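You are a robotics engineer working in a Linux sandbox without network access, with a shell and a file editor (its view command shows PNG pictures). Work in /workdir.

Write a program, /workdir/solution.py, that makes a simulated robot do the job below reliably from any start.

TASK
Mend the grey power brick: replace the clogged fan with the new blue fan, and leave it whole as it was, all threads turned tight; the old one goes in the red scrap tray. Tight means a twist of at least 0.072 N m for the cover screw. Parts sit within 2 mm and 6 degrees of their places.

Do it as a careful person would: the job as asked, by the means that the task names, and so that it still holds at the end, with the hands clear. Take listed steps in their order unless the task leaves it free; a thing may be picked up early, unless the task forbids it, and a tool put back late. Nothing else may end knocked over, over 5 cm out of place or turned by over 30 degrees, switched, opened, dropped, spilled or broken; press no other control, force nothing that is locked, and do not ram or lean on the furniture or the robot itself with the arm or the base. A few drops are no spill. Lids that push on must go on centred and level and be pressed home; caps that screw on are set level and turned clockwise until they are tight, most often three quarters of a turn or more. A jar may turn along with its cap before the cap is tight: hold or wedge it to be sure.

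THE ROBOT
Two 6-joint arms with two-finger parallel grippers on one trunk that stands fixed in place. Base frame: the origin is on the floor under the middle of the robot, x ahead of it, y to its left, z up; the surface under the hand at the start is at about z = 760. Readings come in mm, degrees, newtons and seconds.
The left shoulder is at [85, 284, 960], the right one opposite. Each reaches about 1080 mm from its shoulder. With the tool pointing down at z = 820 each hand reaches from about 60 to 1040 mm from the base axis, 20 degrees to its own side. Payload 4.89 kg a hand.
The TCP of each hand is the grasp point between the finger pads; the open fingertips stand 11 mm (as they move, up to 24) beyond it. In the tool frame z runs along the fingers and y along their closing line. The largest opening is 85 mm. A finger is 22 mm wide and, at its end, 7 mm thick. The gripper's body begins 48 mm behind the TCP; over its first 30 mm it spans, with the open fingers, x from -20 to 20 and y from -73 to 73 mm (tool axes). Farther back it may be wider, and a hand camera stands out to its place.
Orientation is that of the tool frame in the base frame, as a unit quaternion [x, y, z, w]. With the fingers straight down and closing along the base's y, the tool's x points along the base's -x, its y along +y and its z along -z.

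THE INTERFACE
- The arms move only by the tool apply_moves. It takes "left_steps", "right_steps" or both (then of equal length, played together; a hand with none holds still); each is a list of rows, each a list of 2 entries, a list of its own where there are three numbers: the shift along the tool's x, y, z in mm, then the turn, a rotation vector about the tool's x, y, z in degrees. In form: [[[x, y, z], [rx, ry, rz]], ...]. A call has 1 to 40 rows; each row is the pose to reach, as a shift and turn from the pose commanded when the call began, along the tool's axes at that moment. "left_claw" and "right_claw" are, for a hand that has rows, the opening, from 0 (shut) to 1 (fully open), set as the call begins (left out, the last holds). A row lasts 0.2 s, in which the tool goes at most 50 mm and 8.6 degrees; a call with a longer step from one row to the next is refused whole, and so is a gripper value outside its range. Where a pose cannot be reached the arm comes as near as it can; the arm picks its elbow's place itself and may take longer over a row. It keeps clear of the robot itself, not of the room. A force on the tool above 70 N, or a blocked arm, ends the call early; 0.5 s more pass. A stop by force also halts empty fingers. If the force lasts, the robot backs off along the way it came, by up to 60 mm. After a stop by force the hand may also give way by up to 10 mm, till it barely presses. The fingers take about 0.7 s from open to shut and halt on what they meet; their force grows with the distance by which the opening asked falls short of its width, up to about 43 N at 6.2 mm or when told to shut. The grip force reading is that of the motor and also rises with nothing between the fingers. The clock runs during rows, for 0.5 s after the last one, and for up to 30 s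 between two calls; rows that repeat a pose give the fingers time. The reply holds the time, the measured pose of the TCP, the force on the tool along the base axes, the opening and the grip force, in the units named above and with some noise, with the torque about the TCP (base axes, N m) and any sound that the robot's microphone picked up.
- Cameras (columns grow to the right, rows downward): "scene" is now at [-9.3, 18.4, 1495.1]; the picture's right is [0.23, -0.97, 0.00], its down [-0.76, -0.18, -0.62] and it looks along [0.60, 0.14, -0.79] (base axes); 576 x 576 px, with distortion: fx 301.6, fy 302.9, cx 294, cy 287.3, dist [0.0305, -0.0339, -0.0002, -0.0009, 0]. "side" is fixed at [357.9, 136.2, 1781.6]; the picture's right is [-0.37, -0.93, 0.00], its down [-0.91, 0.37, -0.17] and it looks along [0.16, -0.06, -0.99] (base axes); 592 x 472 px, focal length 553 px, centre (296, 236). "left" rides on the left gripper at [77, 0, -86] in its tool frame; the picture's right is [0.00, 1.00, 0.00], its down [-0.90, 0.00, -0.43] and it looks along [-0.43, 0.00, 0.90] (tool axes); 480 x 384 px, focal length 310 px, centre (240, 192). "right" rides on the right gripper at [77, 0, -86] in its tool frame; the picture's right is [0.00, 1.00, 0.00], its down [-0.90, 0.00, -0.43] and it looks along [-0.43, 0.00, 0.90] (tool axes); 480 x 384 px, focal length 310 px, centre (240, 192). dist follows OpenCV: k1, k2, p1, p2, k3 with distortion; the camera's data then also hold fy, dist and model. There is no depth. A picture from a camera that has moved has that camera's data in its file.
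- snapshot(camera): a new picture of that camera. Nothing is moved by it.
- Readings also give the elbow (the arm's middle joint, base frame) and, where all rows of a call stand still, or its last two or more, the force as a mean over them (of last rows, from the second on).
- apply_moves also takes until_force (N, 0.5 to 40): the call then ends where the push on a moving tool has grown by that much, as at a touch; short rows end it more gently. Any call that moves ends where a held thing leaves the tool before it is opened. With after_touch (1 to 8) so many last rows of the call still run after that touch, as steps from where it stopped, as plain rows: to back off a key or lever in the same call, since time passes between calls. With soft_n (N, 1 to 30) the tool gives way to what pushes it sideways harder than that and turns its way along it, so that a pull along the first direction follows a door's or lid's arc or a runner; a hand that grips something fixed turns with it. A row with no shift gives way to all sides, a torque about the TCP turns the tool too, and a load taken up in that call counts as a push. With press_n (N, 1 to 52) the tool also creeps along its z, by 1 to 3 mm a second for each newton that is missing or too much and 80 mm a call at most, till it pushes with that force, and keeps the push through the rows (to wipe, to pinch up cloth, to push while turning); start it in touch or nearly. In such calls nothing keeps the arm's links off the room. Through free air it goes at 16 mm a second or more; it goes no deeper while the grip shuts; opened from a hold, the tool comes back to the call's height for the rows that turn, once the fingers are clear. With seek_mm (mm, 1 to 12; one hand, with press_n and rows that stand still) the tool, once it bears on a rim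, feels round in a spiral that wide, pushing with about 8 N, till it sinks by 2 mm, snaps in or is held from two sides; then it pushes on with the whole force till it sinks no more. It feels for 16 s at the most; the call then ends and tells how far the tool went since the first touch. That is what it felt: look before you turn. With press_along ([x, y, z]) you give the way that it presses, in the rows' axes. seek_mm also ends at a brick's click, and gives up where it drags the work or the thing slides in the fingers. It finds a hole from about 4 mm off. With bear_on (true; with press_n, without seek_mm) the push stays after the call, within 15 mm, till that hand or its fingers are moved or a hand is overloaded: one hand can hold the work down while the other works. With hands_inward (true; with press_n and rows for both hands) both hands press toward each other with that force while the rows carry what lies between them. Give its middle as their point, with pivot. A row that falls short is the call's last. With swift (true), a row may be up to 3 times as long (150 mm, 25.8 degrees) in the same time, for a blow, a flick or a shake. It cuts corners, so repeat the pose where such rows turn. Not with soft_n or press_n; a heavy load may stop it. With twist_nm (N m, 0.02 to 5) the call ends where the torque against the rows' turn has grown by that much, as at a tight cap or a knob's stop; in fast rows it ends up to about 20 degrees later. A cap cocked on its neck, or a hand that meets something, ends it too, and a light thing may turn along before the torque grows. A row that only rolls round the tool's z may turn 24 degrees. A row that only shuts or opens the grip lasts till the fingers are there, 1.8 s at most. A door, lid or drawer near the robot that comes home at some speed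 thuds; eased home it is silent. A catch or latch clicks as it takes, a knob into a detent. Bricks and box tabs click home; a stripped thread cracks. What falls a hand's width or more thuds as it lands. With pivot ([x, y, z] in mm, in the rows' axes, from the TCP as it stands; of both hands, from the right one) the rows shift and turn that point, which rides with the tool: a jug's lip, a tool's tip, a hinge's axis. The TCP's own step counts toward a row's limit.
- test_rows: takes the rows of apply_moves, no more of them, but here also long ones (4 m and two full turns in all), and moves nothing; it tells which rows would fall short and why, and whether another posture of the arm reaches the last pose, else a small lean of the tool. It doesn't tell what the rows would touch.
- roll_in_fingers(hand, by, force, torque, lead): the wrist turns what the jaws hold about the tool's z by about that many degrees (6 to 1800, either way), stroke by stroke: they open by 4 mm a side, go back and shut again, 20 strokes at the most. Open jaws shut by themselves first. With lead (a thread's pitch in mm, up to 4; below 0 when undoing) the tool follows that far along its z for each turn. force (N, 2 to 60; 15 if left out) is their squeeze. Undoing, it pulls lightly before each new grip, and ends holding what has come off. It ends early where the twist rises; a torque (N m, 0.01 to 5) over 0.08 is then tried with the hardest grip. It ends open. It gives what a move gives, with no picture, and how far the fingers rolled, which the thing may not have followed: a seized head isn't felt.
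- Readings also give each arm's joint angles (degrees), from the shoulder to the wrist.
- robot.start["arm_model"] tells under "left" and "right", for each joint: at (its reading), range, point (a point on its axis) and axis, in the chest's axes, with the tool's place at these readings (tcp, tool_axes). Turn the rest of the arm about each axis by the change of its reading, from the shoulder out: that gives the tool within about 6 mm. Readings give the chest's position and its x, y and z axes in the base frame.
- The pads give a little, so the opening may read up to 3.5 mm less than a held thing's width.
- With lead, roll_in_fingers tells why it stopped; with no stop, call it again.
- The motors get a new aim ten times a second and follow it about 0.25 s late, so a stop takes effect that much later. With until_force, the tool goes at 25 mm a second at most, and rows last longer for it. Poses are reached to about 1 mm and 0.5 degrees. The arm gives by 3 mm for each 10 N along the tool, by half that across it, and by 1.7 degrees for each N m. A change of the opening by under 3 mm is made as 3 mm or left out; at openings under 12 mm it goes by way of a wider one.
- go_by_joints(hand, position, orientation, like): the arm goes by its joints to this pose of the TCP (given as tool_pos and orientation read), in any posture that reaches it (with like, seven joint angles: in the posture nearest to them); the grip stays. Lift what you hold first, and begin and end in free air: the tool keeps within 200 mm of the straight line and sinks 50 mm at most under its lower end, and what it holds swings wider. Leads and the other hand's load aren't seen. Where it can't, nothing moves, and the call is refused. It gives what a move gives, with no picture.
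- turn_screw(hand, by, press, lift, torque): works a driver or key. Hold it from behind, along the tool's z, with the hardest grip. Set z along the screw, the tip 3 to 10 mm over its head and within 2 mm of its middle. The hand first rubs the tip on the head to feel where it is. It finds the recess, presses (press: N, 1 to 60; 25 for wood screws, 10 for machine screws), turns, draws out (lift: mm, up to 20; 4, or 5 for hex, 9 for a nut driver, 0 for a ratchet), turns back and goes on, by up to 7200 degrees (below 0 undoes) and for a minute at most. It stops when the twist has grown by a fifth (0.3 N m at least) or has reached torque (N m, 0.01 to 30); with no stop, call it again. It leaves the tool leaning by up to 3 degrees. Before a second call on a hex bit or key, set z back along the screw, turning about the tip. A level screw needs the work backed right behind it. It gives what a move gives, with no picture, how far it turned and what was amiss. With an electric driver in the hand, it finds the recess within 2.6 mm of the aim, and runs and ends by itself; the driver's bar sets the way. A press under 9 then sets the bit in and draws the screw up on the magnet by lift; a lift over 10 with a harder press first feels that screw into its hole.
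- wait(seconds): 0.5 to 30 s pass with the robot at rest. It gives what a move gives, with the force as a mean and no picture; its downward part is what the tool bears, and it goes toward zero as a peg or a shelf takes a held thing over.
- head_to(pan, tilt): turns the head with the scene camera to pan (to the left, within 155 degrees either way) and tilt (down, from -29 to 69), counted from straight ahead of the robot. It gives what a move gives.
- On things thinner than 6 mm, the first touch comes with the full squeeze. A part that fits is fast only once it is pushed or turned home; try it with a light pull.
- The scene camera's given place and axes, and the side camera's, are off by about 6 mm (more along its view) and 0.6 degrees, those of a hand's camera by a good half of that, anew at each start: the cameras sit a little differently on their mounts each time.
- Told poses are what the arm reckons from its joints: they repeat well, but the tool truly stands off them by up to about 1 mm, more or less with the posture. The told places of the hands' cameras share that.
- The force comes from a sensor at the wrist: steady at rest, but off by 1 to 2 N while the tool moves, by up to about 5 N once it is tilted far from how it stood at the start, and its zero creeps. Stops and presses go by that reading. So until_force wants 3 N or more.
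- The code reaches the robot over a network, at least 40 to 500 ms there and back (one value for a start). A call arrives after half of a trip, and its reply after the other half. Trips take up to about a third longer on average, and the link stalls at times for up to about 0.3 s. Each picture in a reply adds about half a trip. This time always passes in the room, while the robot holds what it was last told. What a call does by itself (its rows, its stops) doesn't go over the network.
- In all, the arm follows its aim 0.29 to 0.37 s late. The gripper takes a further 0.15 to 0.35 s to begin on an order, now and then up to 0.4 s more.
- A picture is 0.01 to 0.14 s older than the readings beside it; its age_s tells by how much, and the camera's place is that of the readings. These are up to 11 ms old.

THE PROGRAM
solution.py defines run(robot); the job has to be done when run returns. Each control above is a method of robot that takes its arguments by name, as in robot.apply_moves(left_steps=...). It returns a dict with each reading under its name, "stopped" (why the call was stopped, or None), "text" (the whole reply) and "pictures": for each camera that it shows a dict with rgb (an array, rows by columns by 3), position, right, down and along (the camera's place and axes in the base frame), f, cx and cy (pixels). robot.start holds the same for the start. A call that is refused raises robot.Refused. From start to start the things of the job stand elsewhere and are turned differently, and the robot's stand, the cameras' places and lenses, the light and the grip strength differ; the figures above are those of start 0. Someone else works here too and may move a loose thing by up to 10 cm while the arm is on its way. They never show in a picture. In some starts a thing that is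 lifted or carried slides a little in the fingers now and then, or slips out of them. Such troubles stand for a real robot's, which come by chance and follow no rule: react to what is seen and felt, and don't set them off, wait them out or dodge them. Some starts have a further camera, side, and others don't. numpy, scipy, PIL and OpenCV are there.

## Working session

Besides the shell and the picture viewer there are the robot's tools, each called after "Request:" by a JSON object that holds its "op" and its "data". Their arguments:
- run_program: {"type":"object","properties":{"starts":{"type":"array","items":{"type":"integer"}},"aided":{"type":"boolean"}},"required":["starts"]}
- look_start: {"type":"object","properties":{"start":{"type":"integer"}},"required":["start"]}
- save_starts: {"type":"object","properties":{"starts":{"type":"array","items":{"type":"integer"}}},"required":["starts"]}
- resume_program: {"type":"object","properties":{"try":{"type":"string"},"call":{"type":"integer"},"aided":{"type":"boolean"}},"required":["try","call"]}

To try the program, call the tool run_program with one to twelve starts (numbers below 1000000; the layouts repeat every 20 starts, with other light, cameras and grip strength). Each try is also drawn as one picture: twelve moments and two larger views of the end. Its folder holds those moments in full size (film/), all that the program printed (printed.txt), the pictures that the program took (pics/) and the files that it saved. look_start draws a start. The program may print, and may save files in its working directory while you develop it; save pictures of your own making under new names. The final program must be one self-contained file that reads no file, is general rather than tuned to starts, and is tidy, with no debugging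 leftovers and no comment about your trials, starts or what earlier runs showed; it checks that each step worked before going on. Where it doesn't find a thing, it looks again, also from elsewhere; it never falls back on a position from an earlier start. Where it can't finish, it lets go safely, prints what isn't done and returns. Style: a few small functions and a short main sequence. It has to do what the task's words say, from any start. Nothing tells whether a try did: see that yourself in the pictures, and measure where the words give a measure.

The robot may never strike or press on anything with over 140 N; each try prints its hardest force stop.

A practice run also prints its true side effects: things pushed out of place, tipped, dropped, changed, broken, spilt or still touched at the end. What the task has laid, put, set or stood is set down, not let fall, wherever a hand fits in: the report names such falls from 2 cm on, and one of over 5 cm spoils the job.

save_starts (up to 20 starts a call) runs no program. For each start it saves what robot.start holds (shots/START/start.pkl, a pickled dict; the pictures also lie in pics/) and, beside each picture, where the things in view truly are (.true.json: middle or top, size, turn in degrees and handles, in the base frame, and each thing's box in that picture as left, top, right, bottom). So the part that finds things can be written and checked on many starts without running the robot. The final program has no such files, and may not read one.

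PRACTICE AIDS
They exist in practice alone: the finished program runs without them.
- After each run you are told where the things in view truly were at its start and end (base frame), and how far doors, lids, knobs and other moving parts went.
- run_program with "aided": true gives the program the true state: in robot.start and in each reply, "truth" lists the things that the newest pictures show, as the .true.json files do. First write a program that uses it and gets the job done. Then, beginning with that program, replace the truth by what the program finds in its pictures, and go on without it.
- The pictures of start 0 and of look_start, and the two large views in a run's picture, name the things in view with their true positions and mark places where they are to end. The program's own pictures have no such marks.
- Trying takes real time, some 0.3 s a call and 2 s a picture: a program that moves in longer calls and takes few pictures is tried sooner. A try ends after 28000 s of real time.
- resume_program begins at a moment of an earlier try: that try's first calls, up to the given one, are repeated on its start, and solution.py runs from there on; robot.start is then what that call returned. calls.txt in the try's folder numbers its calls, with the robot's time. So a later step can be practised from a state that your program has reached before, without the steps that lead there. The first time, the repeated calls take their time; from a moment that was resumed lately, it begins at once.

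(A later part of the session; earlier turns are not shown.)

```bash
cd /workdir && ls && wc -l src/* && cat src/a_vision.py
```

```text
dev
pics
runs
shots
solution.py
src
start0
  340 src/a_vision.py
  205 src/b_hand.py
  516 src/c_job.py
   68 src/z_dev.py
 1129 total
"""Replace the clogged fan of the grey power brick. Lengths are in mm, angles in degrees.

A part's pose is [x, y, z, yaw, pitch, roll] of the middle of its top face.
"""
from collections import namedtuple
from contextlib import suppress
from itertools import product

import cv2
import numpy as np
from scipy.optimize import least_squares
from scipy.spatial.transform import Rotation

# ---------------------------------------------------------------- the parts

# A rounded rectangle on a part's top. Its edge is "flat" (seen from all sides), "rim" or "hole"
# (true only where the wall below it faces away from the camera) or None (too vague to measure).
Patch = namedtuple("Patch", "colour half corner edge at", defaults=(None, (0, 0)))
# period: the turn after which it looks alike; depth: how far below its top the fingertips grip;
# seat: where its top belongs, from the middle of the brick's foot, with x toward the fan's end;
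# text: an inked and a blank patch that tell which way round it lies.
Model = namedtuple("Model", "name size height period patches depth seat text", defaults=(None,) * 3)

WOOD, GREY, PAPER = (140, 60, 8), (112, 114, 116), (178, 175, 162)
DARK, BLACK = (38, 38, 38), (14, 14, 16)
SCREWS = [(76, 20), (-76, -20), (76, -20), (-76, 20)]


def disc(colour, radius, edge=None, at=(0, 0)):
    return Patch(colour, (radius, radius), radius, edge, at)


def fan_model(name, frame, blades):
    holes = [disc(BLACK, 1.9, "flat", at) for at in product((16, -16), repeat=2)]
    patches = [Patch(frame, (20, 20), 3, "rim"), disc(blades, 17.5), disc(PAPER, 7.85, "flat"), *holes]
    text = Patch(BLACK, (4.5, 1), 0, at=(0, 2)), Patch(PAPER, (2.5, 0.5), 0, at=(0, 5.3))
    return Model(name, (40, 40), 10, 90, patches, 8.7, (35.5, 0, 40), text)


COVER = Model("cover", (170, 58), 21, 180, [
    Patch(GREY, (85, 29), 4, "rim"), Patch(PAPER, (48, 20), 0, "flat"), Patch((140, 138, 130), (44, 16), 0)],
    10, (0, 0, 48), (Patch(BLACK, (16, 4), 0, at=(-27, 13)), Patch(PAPER, (7, 4), 0, at=(0, 13))))
BRICK = COVER._replace(name="power brick", height=48, depth=40)
CASE = Model("open case", (170, 58), 29.7, 360, [
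    Patch(GREY, (85, 29), 4, "rim"), Patch((35, 38, 35), (82, 26), 1.5, "flat"),
    Patch((140, 115, 30), (11, 14), 2, at=(-8, 0)), disc(PAPER, 7, at=(-40, -8)),
    *[disc(GREY, 5.3, "flat", at) for at in SCREWS], *[disc(BLACK, 2.5, "flat", at) for at in SCREWS]],
    seat=(0, 0, 29.7))
HOOD = Model("fan hood", (78, 45), 8.5, 360, [
    Patch(DARK, (9, 15), 0, "rim", (-30, 0)), Patch(DARK, (22.9, 22.6), 1.5, "rim"),
    disc((100, 42, 8), 15.8, "hole")], 6.5, (36.3, 0, 44.6))
OLD_FAN = fan_model("clogged fan", (45, 42, 38), (62, 52, 42))
NEW_FAN = fan_model("new fan", (28, 55, 118), (105, 105, 110))
TRAY = Model("scrap tray", (110, 85), 22, 180, [Patch((120, 26, 26), (55, 42.5), 6)])


# ---------------------------------------------------------------- seeing

def wrap(angle, period=360):
    return (angle + period / 2) % period - period / 2


def heading(yaw):
    return np.array([np.cos(np.radians(yaw)), np.sin(np.radians(yaw)), 0.0])


def attitude(pose):
    return Rotation.from_euler("ZYX", pose[3:], degrees=True)


def place(pose, points):
    """Base-frame places of points given in a part's own frame."""
    return pose[:3] + np.asarray(points, float) @ attitude(pose).as_matrix().T


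def local(pose, points):
    """Base-frame points in a part's own frame."""
    return (points - pose[:3]) @ attitude(pose).as_matrix()


def level(position, yaw):
    return np.array([*position, yaw, 0, 0], float)


def apart(a, b):
    """The distance on the desk's plane."""
    return np.hypot(a[..., 0] - b[..., 0], a[..., 1] - b[..., 1])


def project(picture, points):
    offset = points - picture["position"]
    depth = np.maximum(offset @ picture["along"], 1.0)
    x, y = offset @ picture["right"] / depth, offset @ picture["down"] / depth
    if "dist" in picture:
        k1, k2, p1, p2, k3 = picture["dist"]
        r2 = np.minimum(x * x + y * y, 2.2)
        gain = 1 + r2 * (k1 + r2 * (k2 + r2 * k3))
        x, y = (x * gain + 2 * p1 * x * y + p2 * (r2 + 2 * x * x),
                y * gain + p1 * (r2 + 2 * y * y) + 2 * p2 * x * y)
    return np.stack([picture["cx"] + picture["f"] * x,
                     picture["cy"] + picture.get("fy", picture["f"]) * y], -1)


def remount(picture, mount):
    """The picture with its camera shifted and turned by mount, along the camera's own axes."""
    axes = np.column_stack([picture["right"], picture["down"], picture["along"]])
    right, down, along = (axes @ Rotation.from_rotvec(mount[3:], degrees=True).as_matrix()).T
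    return dict(picture, position=picture["position"] + axes @ mount[:3],
                right=right, down=down, along=along)


def colours(picture, points):
    """The colours seen at these points; mid grey outside the picture."""
    pixels = project(picture, points).astype(np.float32)
    return cv2.remap(np.float32(picture["rgb"]), pixels[..., 0], pixels[..., 1], cv2.INTER_CUBIC,
                     borderValue=(70, 60, 50)).clip(0, 255)


def grid(half_x, half_y, step):
    nx, ny = round(half_x / step), round(half_y / step)
    x, y = np.meshgrid(np.arange(-nx, nx + 1) * step, np.arange(-ny, ny + 1) * step)
    return np.stack([x, y, np.zeros(x.shape)], -1)


def features(rgb):
    """Two tints and a brightness that depend little on the light."""
    red, green, blue = np.moveaxis(np.asarray(rgb, np.float32), -1, 0)
    total = red + green + blue + 20
    return np.stack([(red - blue) / total, 1.6 * (green - blue) / total - 0.4 * (red - blue) / total,
                     0.45 * np.log(total)], -1)


def inside(patch, points):
    """How deep the points lie inside the patch."""
    q = np.abs(points[..., :2] - patch.at) - patch.half + patch.corner
    return patch.corner - np.linalg.norm(np.maximum(q, 0), axis=-1) - np.minimum(q.max(-1), 0)


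def paint(model, points, blur):
    rgb = np.zeros(points.shape) + WOOD
    for patch in model.patches:
        rgb += (patch.colour - rgb) * np.clip(0.5 + inside(patch, points) / blur, 0, 1)[..., None]
    return rgb


def match(picture, model, around, radius, swing=180):
    """The best likeness of the model within radius and swing of a pose: (score, pose)."""
    step = model.size[1] / 30 + np.linalg.norm(around[:3] - picture["position"]) / picture["f"] / 2
    half = np.array(model.size) / 2 + 4 + model.size[1] / 13
    pattern = features(paint(model, grid(*half, step), 2 * step))
    tint = pattern.mean((0, 1))
    pattern -= tint
    reach = radius + np.hypot(*half)
    view = features(colours(picture, around[:3] + grid(reach, reach, step)))
    size = 2 * np.round((half + radius) / step).astype(int) + 1
    rows, columns = pattern.shape[:2]
    swing, turn = min(swing, model.period / 2), min(np.degrees(1.6 * step / half.max()), 11)
    best = (-1.0, around)
    for yaw in around[3] + np.linspace(-swing, swing, 2 * int(np.ceil(swing / turn)) + 1):
        axes = np.column_stack([heading(yaw), heading(yaw + 90)])[:2]
        warp = np.column_stack([axes, len(view) // 2 - axes @ (size // 2)])
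        turned = cv2.warpAffine(view, warp, tuple(size), flags=cv2.INTER_LINEAR | cv2.WARP_INVERSE_MAP,
                                borderMode=cv2.BORDER_REPLICATE)
        shared = cv2.matchTemplate(turned, pattern, cv2.TM_CCORR) / (rows * columns)
        mean, square = (cv2.blur(a, (columns, rows))[rows // 2:-(rows // 2), columns // 2:-(columns // 2)]
                        for a in (turned, turned ** 2))
        spread = (square - mean ** 2).sum(-1) + (pattern ** 2).sum(-1).mean()
        score = 2 * shared / (spread + ((mean - tint)[..., :2] ** 2).sum(-1))
        _, top, _, where = cv2.minMaxLoc(score)
        if top > best[0]:
            shift = axes @ (np.array(where) - np.array(score.shape[::-1]) // 2) * step
            best = (top, level([*(around[:2] + shift), around[2]], yaw))
    return best


def outline(model):
    """Points along the model's edges, with normals, colour steps and the side their wall faces."""
    points, normals, walls = [], [], []
    for patch in model.patches:
        if patch.edge is None:
            continue
        straight = np.array(patch.half) - patch.corner
        arc = int(np.ceil(patch.corner * 1.5)) if patch.corner == min(patch.half) else 0
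        for side in range(4):
            out, along = heading(90 * side), heading(90 * side + 90)
            middle, length = np.array([*patch.at, 0]), straight[(side + 1) % 2]
            spots = [(out * patch.half[side % 2] + along * t, out)
                     for t in np.arange(1 - length, length, 2.0)]
            spots += [(heading(a) * patch.corner, heading(a))
                      for a in 90 * (side + np.arange(arc) / max(arc, 1))]
            points += [middle + spot for spot, _ in spots]
            normals += [normal for _, normal in spots]
            walls += [{"flat": 0, "rim": 1, "hole": -1}[patch.edge]] * len(spots)
    points, normals, walls = np.array(points), np.array(normals), np.array(walls)
    steps = paint(model, points + 0.7 * normals, 0.1) - paint(model, points - 0.7 * normals, 0.1)
    contrast = np.linalg.norm(steps, axis=1)
    keep = contrast > 25
    return points[keep], normals[keep], steps[keep] / contrast[keep, None], walls[keep]


def trace(picture, model, pose, span):
    """Find the model's edges within span of where the pose puts them.

    Gives the model's points, their pixels, the directions across the edges there (toward the
    brighter side) and the number of points that were looked for.
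    """
    points, normals, steps, walls = outline(model)
    spots, across = place(pose, points), attitude(pose).apply(normals)
    rays = spots - picture["position"]
    away = (across * rays).sum(1) / np.linalg.norm(rays, axis=1)
    pixels = project(picture, spots)
    keep = (walls * away >= -0.01) & (pixels > 3).all(1)
    keep &= (pixels < np.array(picture["rgb"].shape[1::-1]) - 4).all(1)
    if keep.sum() < 12:
        return points[:0], pixels[:0], pixels[:0], len(points)
    points, spots, across, steps, pixels = (a[keep] for a in (points, spots, across, steps, pixels))
    pace = np.median(np.linalg.norm(rays, axis=1)) / picture["f"] / 2
    offsets = np.arange(-np.ceil(span / pace) - 2, np.ceil(span / pace) + 3) * pace
    profile = (colours(picture, spots[:, None] + offsets[:, None] * across[:, None]) * steps[:, None]).sum(-1)
    slope = cv2.GaussianBlur(np.gradient(profile, axis=1), (0, 0), 1.2, sigmaY=0.01)
    peak = (slope * (1 - 0.4 * (offsets / offsets[-1]) ** 2))[:, 1:-1].argmax(1) + 1
    before, top, after = (slope[np.arange(len(slope)), peak + i] for i in (-1, 0, 1))
    shift = offsets[peak] + pace * np.clip(0.5 * (after - before) / (2 * top - before - after + 1e-6), -1, 1)
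    tangent = project(picture, spots + np.cross([0, 0, 0.1], across)) - pixels
    facing = tangent[:, ::-1] * [1, -1] / np.linalg.norm(tangent, axis=1)[:, None]
    facing *= np.where(steps.sum(1) > 0, 1, -1)[:, None]
    found = (top > 1.5) & (top >= np.maximum(before, after))
    return points[found], project(picture, spots + shift[:, None] * across)[found], facing[found], keep.sum()


def misfit(picture, edges, pose, bleed):
    """Pixels between traced and modelled edges; bright areas may bleed over dark ones."""
    points, pixels, facing, _ = edges
    return ((project(picture, place(pose, points)) - pixels) * facing).sum(1) - bleed


def refine(picture, model, pose, lift=0.0, tilt=0.0):
    """Fit the pose to the edges; its height may give by about lift, its level by about tilt.

    Gives the share of the edges that agree, and the pose.
    """
    give = np.array([30, 30, lift + 1e-3, 30, tilt + 1e-3, tilt + 1e-3, 0.3])
    change = np.zeros(7)
    for span in (3.5, 1.8, 0.9):
        edges = trace(picture, model, pose + (change * give)[:6], span)
        if len(edges[0]) < 12:
            return 0.0, pose

        def errors(c):
            return np.append(misfit(picture, edges, pose + (c * give)[:6], c[6] * give[6]), 0.5 * c)
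        change = least_squares(errors, change, loss="cauchy", f_scale=0.5 * span, x_scale="jac").x
    return (np.abs(errors(change)[:-7]) < 0.7).sum() / edges[3], pose + (change * give)[:6]


def calibrate(pictures, model, pose):
    """The mount that makes one hand's pictures of a part agree, the part's pose and the agreement."""
    traced = []
    for picture in pictures:
        own = refine(picture, model, match(picture, model, pose, 12, 4)[1], lift=5, tilt=0.5)[1]
        traced.append(trace(picture, model, own, 0.9))

    def errors(c):
        moved = pose + [c[6], c[7], 0, c[8], 0, 0]
        return np.concatenate([misfit(remount(picture, c[:6]), edges, moved, c[9])
                               for picture, edges in zip(pictures, traced)] + [c[:3] / 10, c[3:6]])
    change = np.zeros(10)
    for scale in (5, 0.4):
        change = least_squares(errors, change, loss="cauchy", f_scale=scale).x
    agreement = (np.abs(errors(change)[:-6]) < 0.7).sum() / sum(edges[3] for edges in traced)
    return change[:6], pose + [change[6], change[7], 0, change[8], 0, 0], agreement


def read_way_round(picture, model, pose):
    """The pose turned so that the part's print reads along its x."""
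    def ink(turned):
        inked, blank = (colours(picture, place(turned, grid(*patch.half, 0.5) + [*patch.at, 0])).mean()
                        for patch in model.text)
        return inked / blank
    return min((level(pose[:3], pose[3] + turn) for turn in range(0, 360, model.period)), key=ink)


def match_askew(picture, model, guess):
    """The best fit of a part that may lie tilted and higher than the guess: (agreement, pose)."""
    fits = []
    for rise in range(0, 50, 12):
        pose = match(picture, model, level(guess[:3] + [0, 0, rise], guess[3]), 80, 50)[1]
        fits += [refine(picture, model, pose + [0, 0, 0, 0, *tilts], lift=10, tilt=10)
                 for tilts in ((0, 0), (18, 0), (-18, 0), (0, 22), (0, -22))]
    fits.sort(key=lambda fit: -fit[0])
    return max((refine(picture, model, pose, lift=10, tilt=10) for _, pose in fits[:6]), key=lambda fit: fit[0])


def likenesses(picture, model, around):
    """The two places in a wide picture that look most like the model, as far as they do."""
    picture = dict(picture, rgb=picture["rgb"].copy())
    for _ in range(2):
        score, pose = match(picture, model, around, 750)
        if score < 0.48:
            return
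        yield pose
        cover = project(picture, place(pose, grid(*np.array(model.size) * 0.6, 4))).reshape(-1, 2)
        cv2.fillConvexPoly(picture["rgb"], cv2.convexHull(np.int32(cover)), WOOD)


class DeskMap:
    """Where the desk is bare, from the hand's pictures; each spot is taken from the steepest view."""
    STEP = 4

    def __init__(self, pictures, middle):
        self.points = middle + grid(440, 440, self.STEP)
        self.bare = np.zeros(self.points.shape[:2], bool)
        nearest = np.full(self.bare.shape, np.inf)
        for picture in pictures:
            smooth = dict(picture, rgb=cv2.GaussianBlur(picture["rgb"], (0, 0), 1.5))
            red, green, blue = np.moveaxis(colours(smooth, self.points), -1, 0)
            wood = (red - blue > 0.55 * (red + blue + 10)) & (abs(green - blue - 0.4 * (red - blue)) < 0.24 * (red - blue))
            column, row = np.moveaxis(project(picture, self.points) - [picture["cx"], picture["cy"]], -1, 0)
            clear_of_fingers = (abs(column) < 235) & (abs(row) < 188) & ((row < 40) | (abs(column) < 80))
            distance = np.where(clear_of_fingers, apart(self.points, picture["position"]), np.inf)
            self.bare, nearest = np.where(distance < nearest, wood, self.bare), np.minimum(distance, nearest)

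    def mark(self, model, pose, bare):
        """Note that a part has left this pose, or has come to lie there."""
        within = abs(local(pose, self.points)[..., :2]) < np.array(model.size) / 2 + (10 if bare else 0)
        self.bare[within.all(-1)] = bare

    def room(self, points):
        """How far these points are from anything on the desk and from its edge."""
        distance = cv2.distanceTransform(np.uint8(self.bare), cv2.DIST_L2, 5) * self.STEP
        cells = np.float32(np.atleast_2d(points)[..., :2] - self.points[0, 0, :2]) / self.STEP
        return cv2.remap(distance, cells[..., 0], cells[..., 1], cv2.INTER_LINEAR)

    def room_round(self, model, yaw):
        """The room that would be left round a part, for each spot of the map."""
        length, width = model.size
        spine = np.linspace(-0.5, 0.5, 5) * (length - width)
        return np.min([self.room(self.points + t * heading(yaw)) for t in spine], 0) - width / 2

    def best(self, merit):
        return self.points.reshape(-1, 3)[merit.argmax()]
```

```bash
cd /workdir && cat src/b_hand.py
```

```text
# ---------------------------------------------------------------- moving

UP = np.array([0.0, 0.0, 1.0])
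DESK, HIGH = 760, 1050      # roughly the desk's height, and a height that clears what stands on it


class Trouble(Exception):
    """A step could not be done."""


class Slipped(Exception):
    """A part has left the fingers; the argument is where it was last."""


def pointing(yaw, pitch=0):
    """Fingers down, the hand's camera looking toward yaw; a negative pitch leans the tips that way."""
    return Rotation.from_euler("ZY", [yaw, 180 + pitch], degrees=True)


def finger_length(opening):
    """How far the fingertips stand beyond the TCP."""
    return np.sqrt(57.15 ** 2 - (opening / 2 - 5.5) ** 2) - 32.9


class Hand:
    """One arm with its gripper and camera."""

    def __init__(self, robot, side):
        self.robot, self.side, self.sign = robot, side, 1 if side == "left" else -1
        self.base = np.add(robot.start["chest position"], robot.start["arm_model"][side]["point"][0])
        self.reply, self.heard = robot.start, ""
        self.aim, self.pitch = self.position, 0
        self.mount, self.other = np.zeros(6), None
        self.load, self.hold = None, None       # the model of the part held, and its pose in the hand

    def read(self, name):
        return self.reply[f"{self.side}_{name}"]

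    @property
    def position(self):
        return np.array(self.read("tool_pos"), float)

    @property
    def force(self):
        return self.read("contact_force")[2]

    @property
    def yaw(self):
        """The heading, counted on through the wrist's whole range."""
        joints = self.read("joint angles")
        across = Rotation.from_quat(self.read("orientation")).apply([0, 1, 0])
        rough = self.sign * (joints[6] - joints[0])
        return rough + wrap(np.degrees(np.arctan2(-across[0], across[1])) - rough)

    def picture(self):
        if self.load:
            self.reply = self.robot.wait(seconds=0.5)
        return remount(self.robot.snapshot(camera=self.side)["pictures"][self.side], self.mount)

    def ahead(self, position):
        """The heading with the wrist in the middle of its range."""
        x, y = position[:2] - self.base[:2]
        return np.degrees(np.arctan2(y, x) + self.sign * np.arcsin(134 / np.hypot(x, y)))

    def nearest(self, yaw, position, period=360):
        """Of the headings that equal yaw, the easiest for the wrist."""
        return self.ahead(position) + wrap(yaw - self.ahead(position), period)

    def strain(self, yaw, position):
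        """How far this heading turns the wrist; it goes to 175."""
        return abs(wrap(yaw - self.ahead(position)))

    def spare(self, position, yaw=0, pitch=0):
        """How much farther from the shoulder, or nearer to it, the tool could go."""
        wrist = position - 242 * pointing(yaw, pitch).apply(UP)
        limit = np.hypot(np.sqrt(817 ** 2 - (wrist[..., 2] - self.base[2]) ** 2) + 100, 134)
        return np.minimum(limit - apart(wrist, self.base), apart(wrist, self.base) - 260)

    def within_reach(self, position):
        """The position, drawn toward the shoulder as far as need be."""
        out = (position - self.base) * [1, 1, 0] / apart(position, self.base)
        return position + out * min(self.spare(position) - 10, 0) * np.sign(apart(position, self.base) - 500)

    def send(self, rows, goal, opening=None, **options):
        """Play rows that end at goal, after setting the opening; tells whether they were stopped."""
        if opening is not None:
            rows, options[f"{self.side}_claw"] = [np.zeros((2, 3)), *rows], opening / 85
        options[f"{self.side}_steps"] = np.array(rows, float).tolist()
        last = self.load and self.load_pose()
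        self.reply = self.robot.apply_moves(**options)
        self.heard += str(self.reply.get("heard", ""))
        stopped = self.reply["stopped"] is not None
        adrift = stopped or "press_n" in options or np.linalg.norm(self.position - goal) > 3
        trust = 1 if adrift else min(0.3 + np.linalg.norm(goal - self.aim) / 300, 1)
        self.aim = goal + trust * (self.position - goal)
        if self.load and (self.read("opening") < self.load.size[1] - 8 or "left the tool" in self.reply["text"]):
            now, self.load = self.load_pose(), None
            raise Slipped(now + (last - now) * min(25 / (apart(last, now) + 1), 0.5))
        return stopped

    def move(self, goal, yaw=None, pitch=None, opening=None, pace=(100, 24), **options):
        """Go straight to a pose, by so many mm and degrees a row; tells whether it was stopped."""
        first, start = self.yaw, Rotation.from_quat(self.read("orientation"))
        turn = 0 if yaw is None else yaw - first
        self.pitch = self.pitch if pitch is None else pitch
        shift = start.inv().apply(goal - self.aim)
        lean = (pointing(first, self.pitch).inv() * start).as_rotvec(degrees=True)
        need = np.array([np.linalg.norm(shift), abs(turn) + np.linalg.norm(lean)])
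        count = int(np.clip(np.ceil((need / pace).max()), 1, 38))
        rows = []
        for share in np.arange(1, count + 1) / count:
            target = pointing(first + share * turn, self.pitch) * Rotation.from_rotvec((1 - share) * lean, degrees=True)
            rows.append((share * shift, (start.inv() * target).as_rotvec(degrees=True)))
        if (need / count > (48, 8.4)).any():
            rows, options["swift"] = rows + rows[-1:], True
        return self.send(rows, goal, opening, **options)

    def open(self, opening):
        self.send([], self.aim, opening)

    def roll(self, by, sink, pace, **options):
        """Shut the fingers and turn them clockwise; tells whether they were stopped."""
        count = int(np.ceil(abs(by) / pace))
        rows = [np.array([sink * UP, by * UP]) * row / count for row in range(1, count + 1)]
        return self.send(rows, self.aim - sink * UP, 0, **options)

    def fly(self, goal, yaw, pitch=0, opening=None):
        """Go to a pose in free air, high over the desk if the hand is empty and the way is long."""
        if self.load is None and apart(goal, self.aim) > 200:
            if self.aim[2] < HIGH - 20:
                self.move(self.within_reach(np.array([*self.aim[:2], HIGH])))
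            self.move(self.within_reach(np.array([*goal[:2], max(goal[2], HIGH)])), yaw, pitch)
        for _ in range(3):
            if self.move(goal, yaw, pitch, opening, (30, 12) if self.load else (100, 24)):
                break
            if np.linalg.norm(self.position - goal) < 4 and abs(self.yaw - yaw) < 3:
                return
        raise Trouble(f"the {self.side} arm is blocked")

    def give_way(self, target):
        """Draw the empty hand back to its own side of a place."""
        x, y = target[:2] - self.base[:2]
        aside = self.base + 340 * heading(np.degrees(np.arctan2(y, x)) + 75 * self.sign) + 140 * UP
        if self.load is None and apart(aside, self.aim) > 170:
            self.fly(aside, self.ahead(aside))

    def travel(self, goal, yaw, pitch=0, opening=None):
        self.other.give_way(goal)
        self.fly(goal, yaw, pitch, opening)

    def feel_down(self, z, beyond=4):
        """Sink till the tool bears on something, but only so far beyond z; tells how far above z it is."""
        free, (x, y, _) = self.force, self.aim
        touched = self.aim[2] > z + 7 and self.move(np.array([x, y, z + 6]), pace=(5, 8), until_force=8)
        for _ in range(3):
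            if touched and self.force > free - 1:
                break
            touched = self.move(np.array([x, y, z - beyond]), pace=(1, 8), until_force=4)
            if not touched:
                break
        return self.position[2] - z

    def wiggle(self, along, across):
        """Run one small loop under a light push, so that the load finds its way into a seat."""
        rows = [[(along * np.sin(a + 1.6), across * np.sin(a), 0), (0, 0, across * np.sin(2 * a))]
                for a in np.linspace(0, 2 * np.pi, 14)]
        self.send(rows + [np.zeros((2, 3))] * 2, self.aim, press_n=3.5)

    def grip(self, model, pose, yaw, spot=None, pitch=0):
        """Take a part across its width; tells whether the fingers have it."""
        width = model.size[1]
        spot = pose[:3] + (finger_length(width) - model.depth) * UP if spot is None else spot
        self.travel(spot - 55 * pointing(yaw, pitch).apply(UP), yaw, pitch, width + 14)
        if not self.move(spot, yaw, pace=(5, 8), until_force=8):
            self.open(0)
            if -4.5 < self.read("opening") - width < 2:
                self.note_load(model, pose)
                return True
        self.release(width + 14)
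        return False

    def release(self, opening, back=55):
        """Open the fingers and draw them back."""
        self.load = None
        self.move(self.aim - back * pointing(self.yaw, self.pitch).apply(UP), opening=opening, pace=(25, 8))

    def note_load(self, model, pose):
        self.load = model
        self.hold = level(local(level(self.position, self.yaw), pose[:3]), pose[3] - self.yaw)

    def load_pose(self):
        return level(place(level(self.position, self.yaw), self.hold[:3]), self.yaw + self.hold[3])

    def raise_load(self, top, pace=10):
        """Lift the load till its top is at this height."""
        self.move(np.array([*self.aim[:2], top - self.hold[2]]), pace=(pace, 8))

    def carry(self, goal):
        """Bring the load over a pose; gives the height of the TCP that would set it there."""
        yaw = self.ahead(goal) + np.clip(wrap(goal[3] - self.hold[3] - self.ahead(goal)), -170, 170)
        x, y, z = place(level(goal[:3], yaw), -self.hold[:3])
        self.travel(np.array([x, y, self.aim[2]]), yaw, self.pitch)
        return z
```

```bash
cd /workdir && cat src/c_job.py
```

```text
# ---------------------------------------------------------------- finding

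class Job:
    """The hands and what is known of the workplace."""

    def __init__(self, robot):
        self.robot = robot
        self.hands = left, right = Hand(robot, "left"), Hand(robot, "right")
        left.other, right.other = right, left
        self.worker = None          # the hand that does the fine work
        self.desk, self.map = DESK, None
        self.brick = self.home = None       # the pose of the brick's foot, now and at first
        self.loose = {NEW_FAN.name: None, TRAY.name: None}      # poses of what lies on the desk
        self.fallen = {}            # where parts were last known that may lie anyhow

    def seat(self, model):
        return level(place(self.brick, model.seat), self.brick[3])

    def on_desk(self, model, pose):
        return level([*pose[:2], self.desk + model.height], pose[3])

    def hand_for(self, pose):
        """The worker if it reaches the place well, else the hand that is nearer."""
        spare = {hand: hand.spare(pose[:3] + 70 * UP) for hand in self.hands}
        return self.worker if spare.get(self.worker, 0) > 20 else max(spare, key=spare.get)


def look(hand, pose, height):
    """A picture from the long side of a part, with the TCP at that height."""
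    yaw = hand.nearest(pose[3] + 90, pose, 180)
    ahead = 42 - 0.3 * (height - pose[2] - 65)
    hand.travel(hand.within_reach(np.array([*pose[:2], height]) + ahead * heading(yaw)), yaw,
                opening=85 if hand.read("opening") < 80 else None)
    return hand.picture()


def locate(hand, model, guess, unsure=False):
    """The exact pose of a part that lies level within a hand's length of the guess, or None."""
    for _ in range(3):
        if unsure or model is TRAY:
            score, guess = match(look(hand, guess, HIGH), model, guess, 135)
            if score < 0.42 or model is TRAY:
                return guess if score > 0.42 else None
        picture = look(hand, guess, guess[2] + 65)
        score, pose = match(picture, model, guess, 30)
        agreement, pose = refine(picture, model, pose, lift=3)
        unsure = min(score, agreement) < 0.3 or score + agreement < 0.9 or abs(pose[2] - guess[2]) > 9
        if not unsure:
            near = apart(pose, guess) < 15 and abs(wrap(pose[3] - guess[3], model.period)) < 20
            guess = level([*pose[:2], guess[2]], pose[3])
            if near:
                return guess
    return None


def views(job):
    """Wide pictures of the desk, from ever new places."""
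    start = job.robot.start
    yield start["pictures"]["scene"]
    pan, tilt = start["head pan, tilt"]
    for share, turn in ((0.35, 0), (0, 30), (-0.3, -30)):
        job.robot.head_to(pan=pan + turn, tilt=tilt)
        for hand in job.hands:
            own, other = (np.array([*start[f"{h.side}_tool_pos"][:2], HIGH]) for h in (hand, hand.other))
            spot = own + share * (other - own)
            spot = hand.within_reach(spot + 100 * heading(hand.ahead(spot)))
            hand.travel(spot, hand.ahead(spot), opening=85)
            yield hand.picture()
            yield job.robot.snapshot(camera="scene")["pictures"]["scene"]


def search(job, model):
    """The hand that has found the part somewhere on the desk, and its pose."""
    for picture in views(job):
        for guess in likenesses(picture, model, job.on_desk(model, level([500, 0, 0], 0))):
            hand = job.hand_for(guess)
            pose = locate(hand, model, guess, unsure=True) if hand.spare(guess[:3]) > -80 else None
            if pose is not None:
                return hand, pose
    raise Trouble(f"the {model.name} is not to be seen")


def find(job, model, hand=None):
    """The hand that looks at a loose part, and its pose; it is looked for first where it was last."""
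    pose = guess = job.loose.get(model.name)
    if guess is not None:
        hand = hand if hand and hand.spare(guess[:3] + 70 * UP) > 20 else job.hand_for(guess)
        pose = locate(hand, model, guess)
    if pose is None:
        hand, pose = search(job, model)
    job.loose[model.name] = pose
    job.map.mark(model, pose, bare=False)
    return hand, pose


def look_at_brick(job, model, hand=None):
    """Measure anew where the brick stands, by its cover or by its open case."""
    pose = locate(hand or job.worker, model, job.seat(model))
    if pose is None:
        pose = search(job, model)[1]
    if apart(pose, job.brick) > 10:
        job.map.mark(BRICK, job.brick, bare=True)
    job.brick = level([*pose[:2], job.desk], job.brick[3] + wrap(pose[3] - job.brick[3], model.period))
    job.map.mark(BRICK, job.brick, bare=False)


def survey(job):
    """Find the brick, choose the hand that faces away from its fan's end and map the desk round it."""
    hand, top = search(job, BRICK)
    top = read_way_round(hand.picture(), BRICK, top)
    job.brick = level([*top[:2], job.desk], top[3])
    job.worker = job.hands[int(heading(top[3])[1] > 0)]
    hand, pictures = job.hand_for(top), []
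    yaw = hand.ahead(top)
    for offset in ((0, 0), (90, 160), (-130, 160), (-130, -160), (90, -160)):
        spot = hand.within_reach(place(level([*top[:2], HIGH], yaw), (*offset, 0)))
        hand.travel(spot, hand.ahead(spot))
        pictures.append(hand.picture())
    job.map = DeskMap(pictures, job.brick[:3])


def get_bearings(job):
    """Feel the brick's height, and find from several views how the worker's camera sits."""
    hand = job.worker
    for _ in range(3):
        look_at_brick(job, BRICK)
        top = job.seat(BRICK)
        hand.travel(top[:3] + 45 * UP, hand.yaw, opening=0)
        job.desk += hand.feel_down(top[2] + finger_length(0) - 2) - 2
        job.brick[2], top[2] = job.desk, job.desk + BRICK.height
        hand.release(85, 30)
        pictures, first = [], hand.nearest(top[3], top, 90) - 90
        first -= 90 * (first > hand.ahead(top) - 90)
        for turn, offset in ((0, (25, 0, 85)), (90, (25, 0, 85)), (180, (25, 0, 85)), (270, (25, 0, 85)),
                             (180, (45, 55, 110)), (180, (-15, -55, 110)), (180, (25, 0, 160))):
            yaw = hand.ahead(top) + np.clip(first + turn - hand.ahead(top), -160, 160)
            hand.travel(hand.within_reach(place(level(top[:3], yaw), offset)), yaw)
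            pictures.append(hand.picture())
        change, _, agreement = calibrate(pictures, BRICK, top)
        if agreement > 0.5:
            hand.mount = hand.mount + change
            return
    raise Trouble("the views of the brick do not agree")


# ---------------------------------------------------------------- carrying

CARRY = 48                  # loads are carried just high enough to clear the open brick
END_GRIP, END_LEAN = (79, 0, 26), -30       # where the second hand holds the case, and its lean


def free_spot(job, model, hands):
    """A roomy pose on the desk, near the brick but off the holding hand's way, that the hands reach."""
    points = job.map.points
    along, across, _ = np.moveaxis(local(job.brick, points), -1, 0)
    merit = -apart(points, job.brick)
    merit[(along > 0) & (along < 130 + model.size[0] / 2) & (abs(across) < 70 + model.size[0] / 2)] -= 1000
    for hand in hands:
        merit[hand.spare(points + 90 * UP) < 35] -= 3000
    merits = {turn: merit + 12 * np.minimum(job.map.room_round(model, job.brick[3] + turn), 42) - abs(turn) / 2
              for turn in (0, 30, -30, 60, -60, 90)}
    turn = max(merits, key=lambda t: merits[t].max())
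    spot = job.map.best(merits[turn])
    if job.map.room(spot).min() < model.size[1] / 2 + 10:
        raise Trouble(f"there is no room for the {model.name}")
    return job.on_desk(model, level(spot, job.brick[3] + turn))


def lift(job, hand):
    hand.raise_load(job.desk + CARRY + hand.load.height)


def put_aside(job, hand, next_hand=None):
    """Set the load down on bare desk."""
    model = hand.load
    for tries_left in (2, 1, 0):
        spot = free_spot(job, model, (hand, next_hand or hand))
        job.map.mark(model, spot, bare=False)
        if hand.feel_down(hand.carry(spot), beyond=15) < 12 or not tries_left:
            break
        lift(job, hand)
    job.loose[model.name] = job.on_desk(model, hand.load_pose())
    hand.release(model.size[1] + 14)
    return True


def drag_clear(job, hand, model, pose):
    """Slide a part by its top to where the fingers get round it."""
    room = job.map.room_round(model, pose[3])
    shift = (job.map.best(6 * np.minimum(room, 24) - apart(job.map.points, pose)) - pose[:3]) * [1, 1, 0]
    hand.travel(pose[:3] + 65 * UP, hand.nearest(pose[3] + 90, pose, 180), opening=24)
    if hand.feel_down(pose[2] + finger_length(24)) > -3:
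        hand.move(hand.aim + shift, pace=(4, 8), press_n=6)
    hand.release(24, 60)
    job.loose[model.name] = job.on_desk(model, level(pose[:3] + shift, pose[3]))


def pick_up(job, model, hand, goal):
    """Lift a part off the desk, if possible so that this hand can bring it to the goal as it lies."""
    taker, pose = find(job, model, hand)
    if model in (NEW_FAN, COVER):
        pose = read_way_round(taker.picture(), model, pose)
    job.map.mark(model, pose, bare=True)
    job.map.mark(BRICK, job.brick, bare=False)

    def merit(turn):
        fingers = place(level(pose[:3], pose[3] + turn), [(0, side * (model.size[1] / 2 + 9), 0) for side in (1, -1)])
        strains = [taker.strain(end[3] + turn, end) for end in (pose, goal)]
        return strains[0] < 170, min(job.map.room(fingers).min(), 11), turn % 180 == 0, -max(strains)
    turn = max(range(0, 360, min(model.period, 180)), key=merit)
    if merit(turn)[1] < 6:
        return drag_clear(job, taker, model, pose)
    if not taker.grip(model, pose, taker.nearest(pose[3] + turn, pose)):
        job.fallen[model.name] = job.loose.pop(model.name)
        return None
    del job.loose[model.name]
    lift(job, taker)
    return taker


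def take_out(job, model):
    """Lift a part out of the brick; the other hand holds the case while the hood is pulled off its clips."""
    hand, holder = job.worker, job.worker.other
    look_at_brick(job, BRICK if model is COVER else CASE)
    seat, end = job.seat(model), place(job.brick, END_GRIP)
    if model is HOOD:
        gripped = (holder.grip(CASE, job.seat(CASE), holder.nearest(seat[3] + 180, end), end, END_LEAN)
                   and hand.grip(model, seat, hand.nearest(seat[3], seat), place(job.brick, (26, 0, 60)), -15))
    else:
        gripped = hand.grip(model, seat, hand.nearest(seat[3], seat, 180))
    try:
        if not gripped:
            job.fallen[model.name] = seat
            return None
        empty = hand.force
        hand.raise_load(job.desk + CARRY + model.height + 9 * (model is HOOD), pace=2)
        if empty - hand.force < 3.5:
            return hand
        hand.feel_down(seat[2] - hand.hold[2])
        hand.release(model.size[1] + 14)
    finally:
        if holder.load:
            holder.release(72, 120)
    if model is COVER:
        undo_screws(job, least=1)
    return None


def rescue(job, model):
    """See how a fallen part lies, and lift it unless it lies flat on the desk or in its seat."""
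    last = job.fallen.pop(model.name)
    hand = job.hand_for(last)
    agreement, pose = match_askew(look(hand, last, job.desk + 150), model, job.on_desk(model, last))
    if agreement < 0.4:
        if apart(last, job.seat(model)) > 40:
            job.loose[model.name] = job.on_desk(model, last)
        return None
    if pose[2] < job.desk + model.height + 3 and abs(pose[4:]).max() < 5:
        job.loose[model.name] = job.on_desk(model, pose)
        return None
    if apart(pose, job.seat(model)) < 3:
        return None
    if hand.grip(model, pose, hand.nearest(pose[3], pose, min(model.period, 180))):
        hand.raise_load(max(job.desk + CARRY + model.height, pose[2] + 25))
        return hand
    drag_clear(job, hand, model, pose)
    job.fallen[model.name] = job.loose.pop(model.name)
    return None


def put_in_tray(job, hand):
    """Set the load on the tray's floor and see that it lies there."""
    model, tray = hand.load, job.loose[TRAY.name]
    yaw = hand.nearest(tray[3] + 90, tray, 180) + hand.hold[3]
    if not -2.5 < hand.feel_down(hand.carry(level([*tray[:2], job.desk + 4 + model.height], yaw))) < 10:
        lift(job, hand)
        return False
    job.fallen[model.name] = pose = hand.load_pose()
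    hand.release(model.size[1] + 14)
    return (abs(local(find(job, TRAY, hand)[1], pose[:3])[:2]) < (34, 22)).all()


def measure_load(hand, picture):
    """See how the load sits in the fingers; tells whether it still sits level and at its depth."""
    model, expected = hand.load, hand.load_pose()
    agreement, pose = max((refine(picture, model, first, lift=3, tilt=3)
                           for first in (expected, match(picture, model, expected, 10, 8)[1])), key=lambda fit: fit[0])
    if agreement > 0.45:
        hand.note_load(model, pose)
    return agreement > 0.45 and abs(pose[4:]).max() < 2.5 and abs(pose[2] - expected[2]) < 2


def put_on_seat(job, hand):
    """Set the load on its seat in the brick; it must sink all the way."""
    model, seat = hand.load, job.seat(hand.load)
    awkward = abs(wrap(hand.hold[3], 180)) > 20 or hand.strain(seat[3] - hand.hold[3], seat) > 168
    if awkward or not measure_load(hand, hand.picture()):
        return False
    hand.carry(seat)
    picture = hand.picture()
    if model is not COVER and refine(picture, CASE, job.seat(CASE), lift=3)[0] < 0.25:
        return False
    if not measure_load(hand, picture) and model is not HOOD:
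        return False
    z = hand.carry(seat)
    gap = hand.feel_down(z)
    for size in (0.7, 1.2, 1.7, 1.0):
        if 1.5 < gap < 9:
            hand.wiggle(size * (0.25 if model is HOOD else 1), size)
            gap = hand.position[2] - z
    if abs(gap) > 2.5:
        lift(job, hand)
        return False
    job.fallen[model.name] = seat
    hand.release(model.size[1] + 14)
    return press_hood(job) if model is HOOD else sits_right(job, model)


def sits_right(job, model):
    seat = job.seat(model)
    agreement, pose = refine(look(job.worker, seat, seat[2] + 65), model, seat, lift=3)
    if model is not COVER:
        look_at_brick(job, CASE)
    off = local(job.seat(model), pose[:3])
    return agreement > 0.4 and np.hypot(*off[:2]) < 2 + (model is COVER) and off[2] < 3


def press_hood(job):
    """Press the hood with the fingertips till its clips snap."""
    hand, seat = job.worker, job.seat(HOOD)
    hand.move(seat[:3] + 36 * UP, opening=24)
    hand.feel_down(seat[2] + finger_length(24))
    for force in (22, 32, 42, 52):
        if "snap" not in hand.heard:
            hand.send([np.zeros((2, 3))] * 8, hand.aim, press_n=force)
    hand.release(24, 60)
    return "snap" in hand.heard


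def transfer(job, model, target=None):
    """Bring a part from wherever it is to the case, the tray or else bare desk.

    It goes by way of the desk where one grip does not do, and is fetched again if it slips.
    """
    for _ in range(12):
        hand, goal, fallen = job.worker, job.seat(model), model.name in job.fallen
        try:
            if fallen:
                taker = rescue(job, model)
            else:
                loose = model.name in job.loose
                if target is TRAY:
                    hand, goal = find(job, TRAY)
                elif target is CASE and loose:
                    look_at_brick(job, CASE)
                taker = pick_up(job, model, hand, goal) if loose else take_out(job, model)
                hand.heard = ""
                if taker is hand and (put_in_tray(job, hand) if target is TRAY else put_aside(job, hand)
                                      if target is None else loose and put_on_seat(job, hand)):
                    job.fallen.pop(model.name, None)
                    return
            if taker and taker.load:
                put_aside(job, taker, hand)
        except Slipped as slip:
            job.fallen[model.name] = slip.args[0]
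    raise Trouble(f"the {model.name} could not be put in place")


def shift_brick(job, goal):
    """Move the whole brick, just off the desk."""
    for _ in range(5):
        hand = job.hand_for(job.brick)
        look_at_brick(job, BRICK, hand)
        if apart(job.brick, goal) < 7 and abs(wrap(job.brick[3] - goal[3])) < 4:
            return
        top = job.seat(BRICK)
        with suppress(Slipped):
            if hand.grip(BRICK, top, hand.nearest(top[3], top, 180)):
                job.map.mark(BRICK, job.brick, bare=True)
                hand.raise_load(top[2] + 7)
                hand.feel_down(hand.carry(job.on_desk(BRICK, goal)))
                job.brick = level([*hand.load_pose()[:2], job.desk], goal[3])
        hand.release(76, 65)
    raise Trouble("the brick could not be moved")


# ---------------------------------------------------------------- screws

def go_to_screw(job, corner, way):
    """Set the open fingertips round a screw's head, just above the cover; gives the TCP's place."""
    hand = job.worker
    for _ in range(3):
        look_at_brick(job, BRICK)
        spot = place(job.seat(BRICK), (*corner, finger_length(9) + 0.4 + 0.6 * (way > 0)))
        hand.travel(spot + 14 * UP, hand.ahead(spot) + 165 * way, opening=15)
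        if not hand.move(spot, pace=(2, 8), until_force=5) or hand.position[2] < spot[2] + 1:
            return spot
        hand.release(15, 20)
    raise Trouble("the fingers do not get round a screw")


def stroke(hand, spot, by, pace=24, **options):
    """Grip the screw's head anew and turn it, following its thread; tells whether the twist stopped it."""
    hand.move(spot, hand.ahead(spot) + 165 * np.sign(by), opening=15)
    stopped = hand.roll(by, 0.6 * by / 330, pace, **options)
    if not 4 < hand.read("opening") < 12:
        raise Trouble("the fingers have lost a screw")
    return stopped


def comes_up(hand):
    """Tell by a light pull whether the screw in the fingers is out of its thread."""
    spot = hand.aim
    hand.move(spot + 2.5 * UP)
    pulling = hand.force
    hand.move(spot)
    hand.open(15)
    return hand.force - pulling < 1.4


def undo_screw(job, corner, least):
    hand, spot = job.worker, go_to_screw(job, corner, -1)
    for strokes in range(1, 15):
        stroke(hand, spot, -330)
        if strokes >= least and comes_up(hand):
            return hand.release(15, 25)
    raise Trouble("a screw does not come undone")


def tighten_screw(job, corner):
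    """Run a screw down, slowly near its seat, and turn it till it stands a good twist."""
    hand, spot = job.worker, go_to_screw(job, corner, 1)
    if not any(stroke(hand, spot, 330, 24 if strokes < 4 else 9, twist_nm=0.055) for strokes in range(10)):
        raise Trouble("a screw does not take")
    for twist in (0.11, 0.11, 0.1, 0.09, 0.085, 0.08, 0.08, 0.08):
        if stroke(hand, spot - 0.5 * UP, 38, 1, twist_nm=twist):
            return hand.release(15, 25)
    raise Trouble("a screw does not get tight")


# ---------------------------------------------------------------- the job

def make_room(job):
    """Move the brick, as little as will do, to where both hands can work on it."""
    def spare(feet):
        def at(point):
            return feet + place(level([0, 0, 0], job.brick[3]), point)
        reaches = [job.worker.spare(at((*corner, 72))) for corner in SCREWS]
        return np.min(reaches + [job.worker.other.spare(at(END_GRIP), job.brick[3] + 180, END_LEAN)], 0)
    if spare(job.brick[:3]) < 12:
        job.home = job.brick.copy()
        job.map.mark(BRICK, job.brick, bare=True)
        merit = (10 * np.minimum(spare(job.map.points), 18) - apart(job.map.points, job.brick)
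                 + 4 * np.minimum(job.map.room_round(BRICK, job.brick[3]), 22))
        shift_brick(job, level(job.map.best(merit), job.brick[3]))


def undo_screws(job, least=5):
    for corner in SCREWS:
        undo_screw(job, corner, least)


def open_up(job):
    transfer(job, COVER)
    transfer(job, HOOD)


def scrap_old_fan(job):
    transfer(job, OLD_FAN, TRAY)


def fit_new_fan(job):
    transfer(job, NEW_FAN, CASE)


def close_up(job):
    transfer(job, HOOD, CASE)
    transfer(job, COVER, CASE)


def tighten_screws(job):
    for corner in SCREWS:
        tighten_screw(job, corner)


def put_brick_back(job):
    if job.home is not None:
        shift_brick(job, job.home)


def clear_hands(job):
    """Set down whatever is held, let go and rise."""
    for hand in job.hands:
        with suppress(Slipped, job.robot.Refused):
            if hand.load:
                hand.feel_down(job.desk + hand.load.height - hand.hold[2])
            if hand.aim[2] < HIGH - 20:
                hand.release(min(hand.read("opening") + 14, 85), 40)
                hand.move(hand.within_reach(np.array([*hand.aim[:2], HIGH])))


STEPS = [survey, make_room, get_bearings, undo_screws, open_up, scrap_old_fan, fit_new_fan, close_up,
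         tighten_screws, put_brick_back]


def run(robot):
    job, to_do = Job(robot), list(STEPS)
    try:
        while to_do:
            to_do[0](job)
            del to_do[0]
    except (Trouble, Slipped, robot.Refused) as trouble:
        print(f"Stopped because {trouble}. Not done:", ", ".join(s.__name__.replace("_", " ") for s in to_do))
    clear_hands(job)
```

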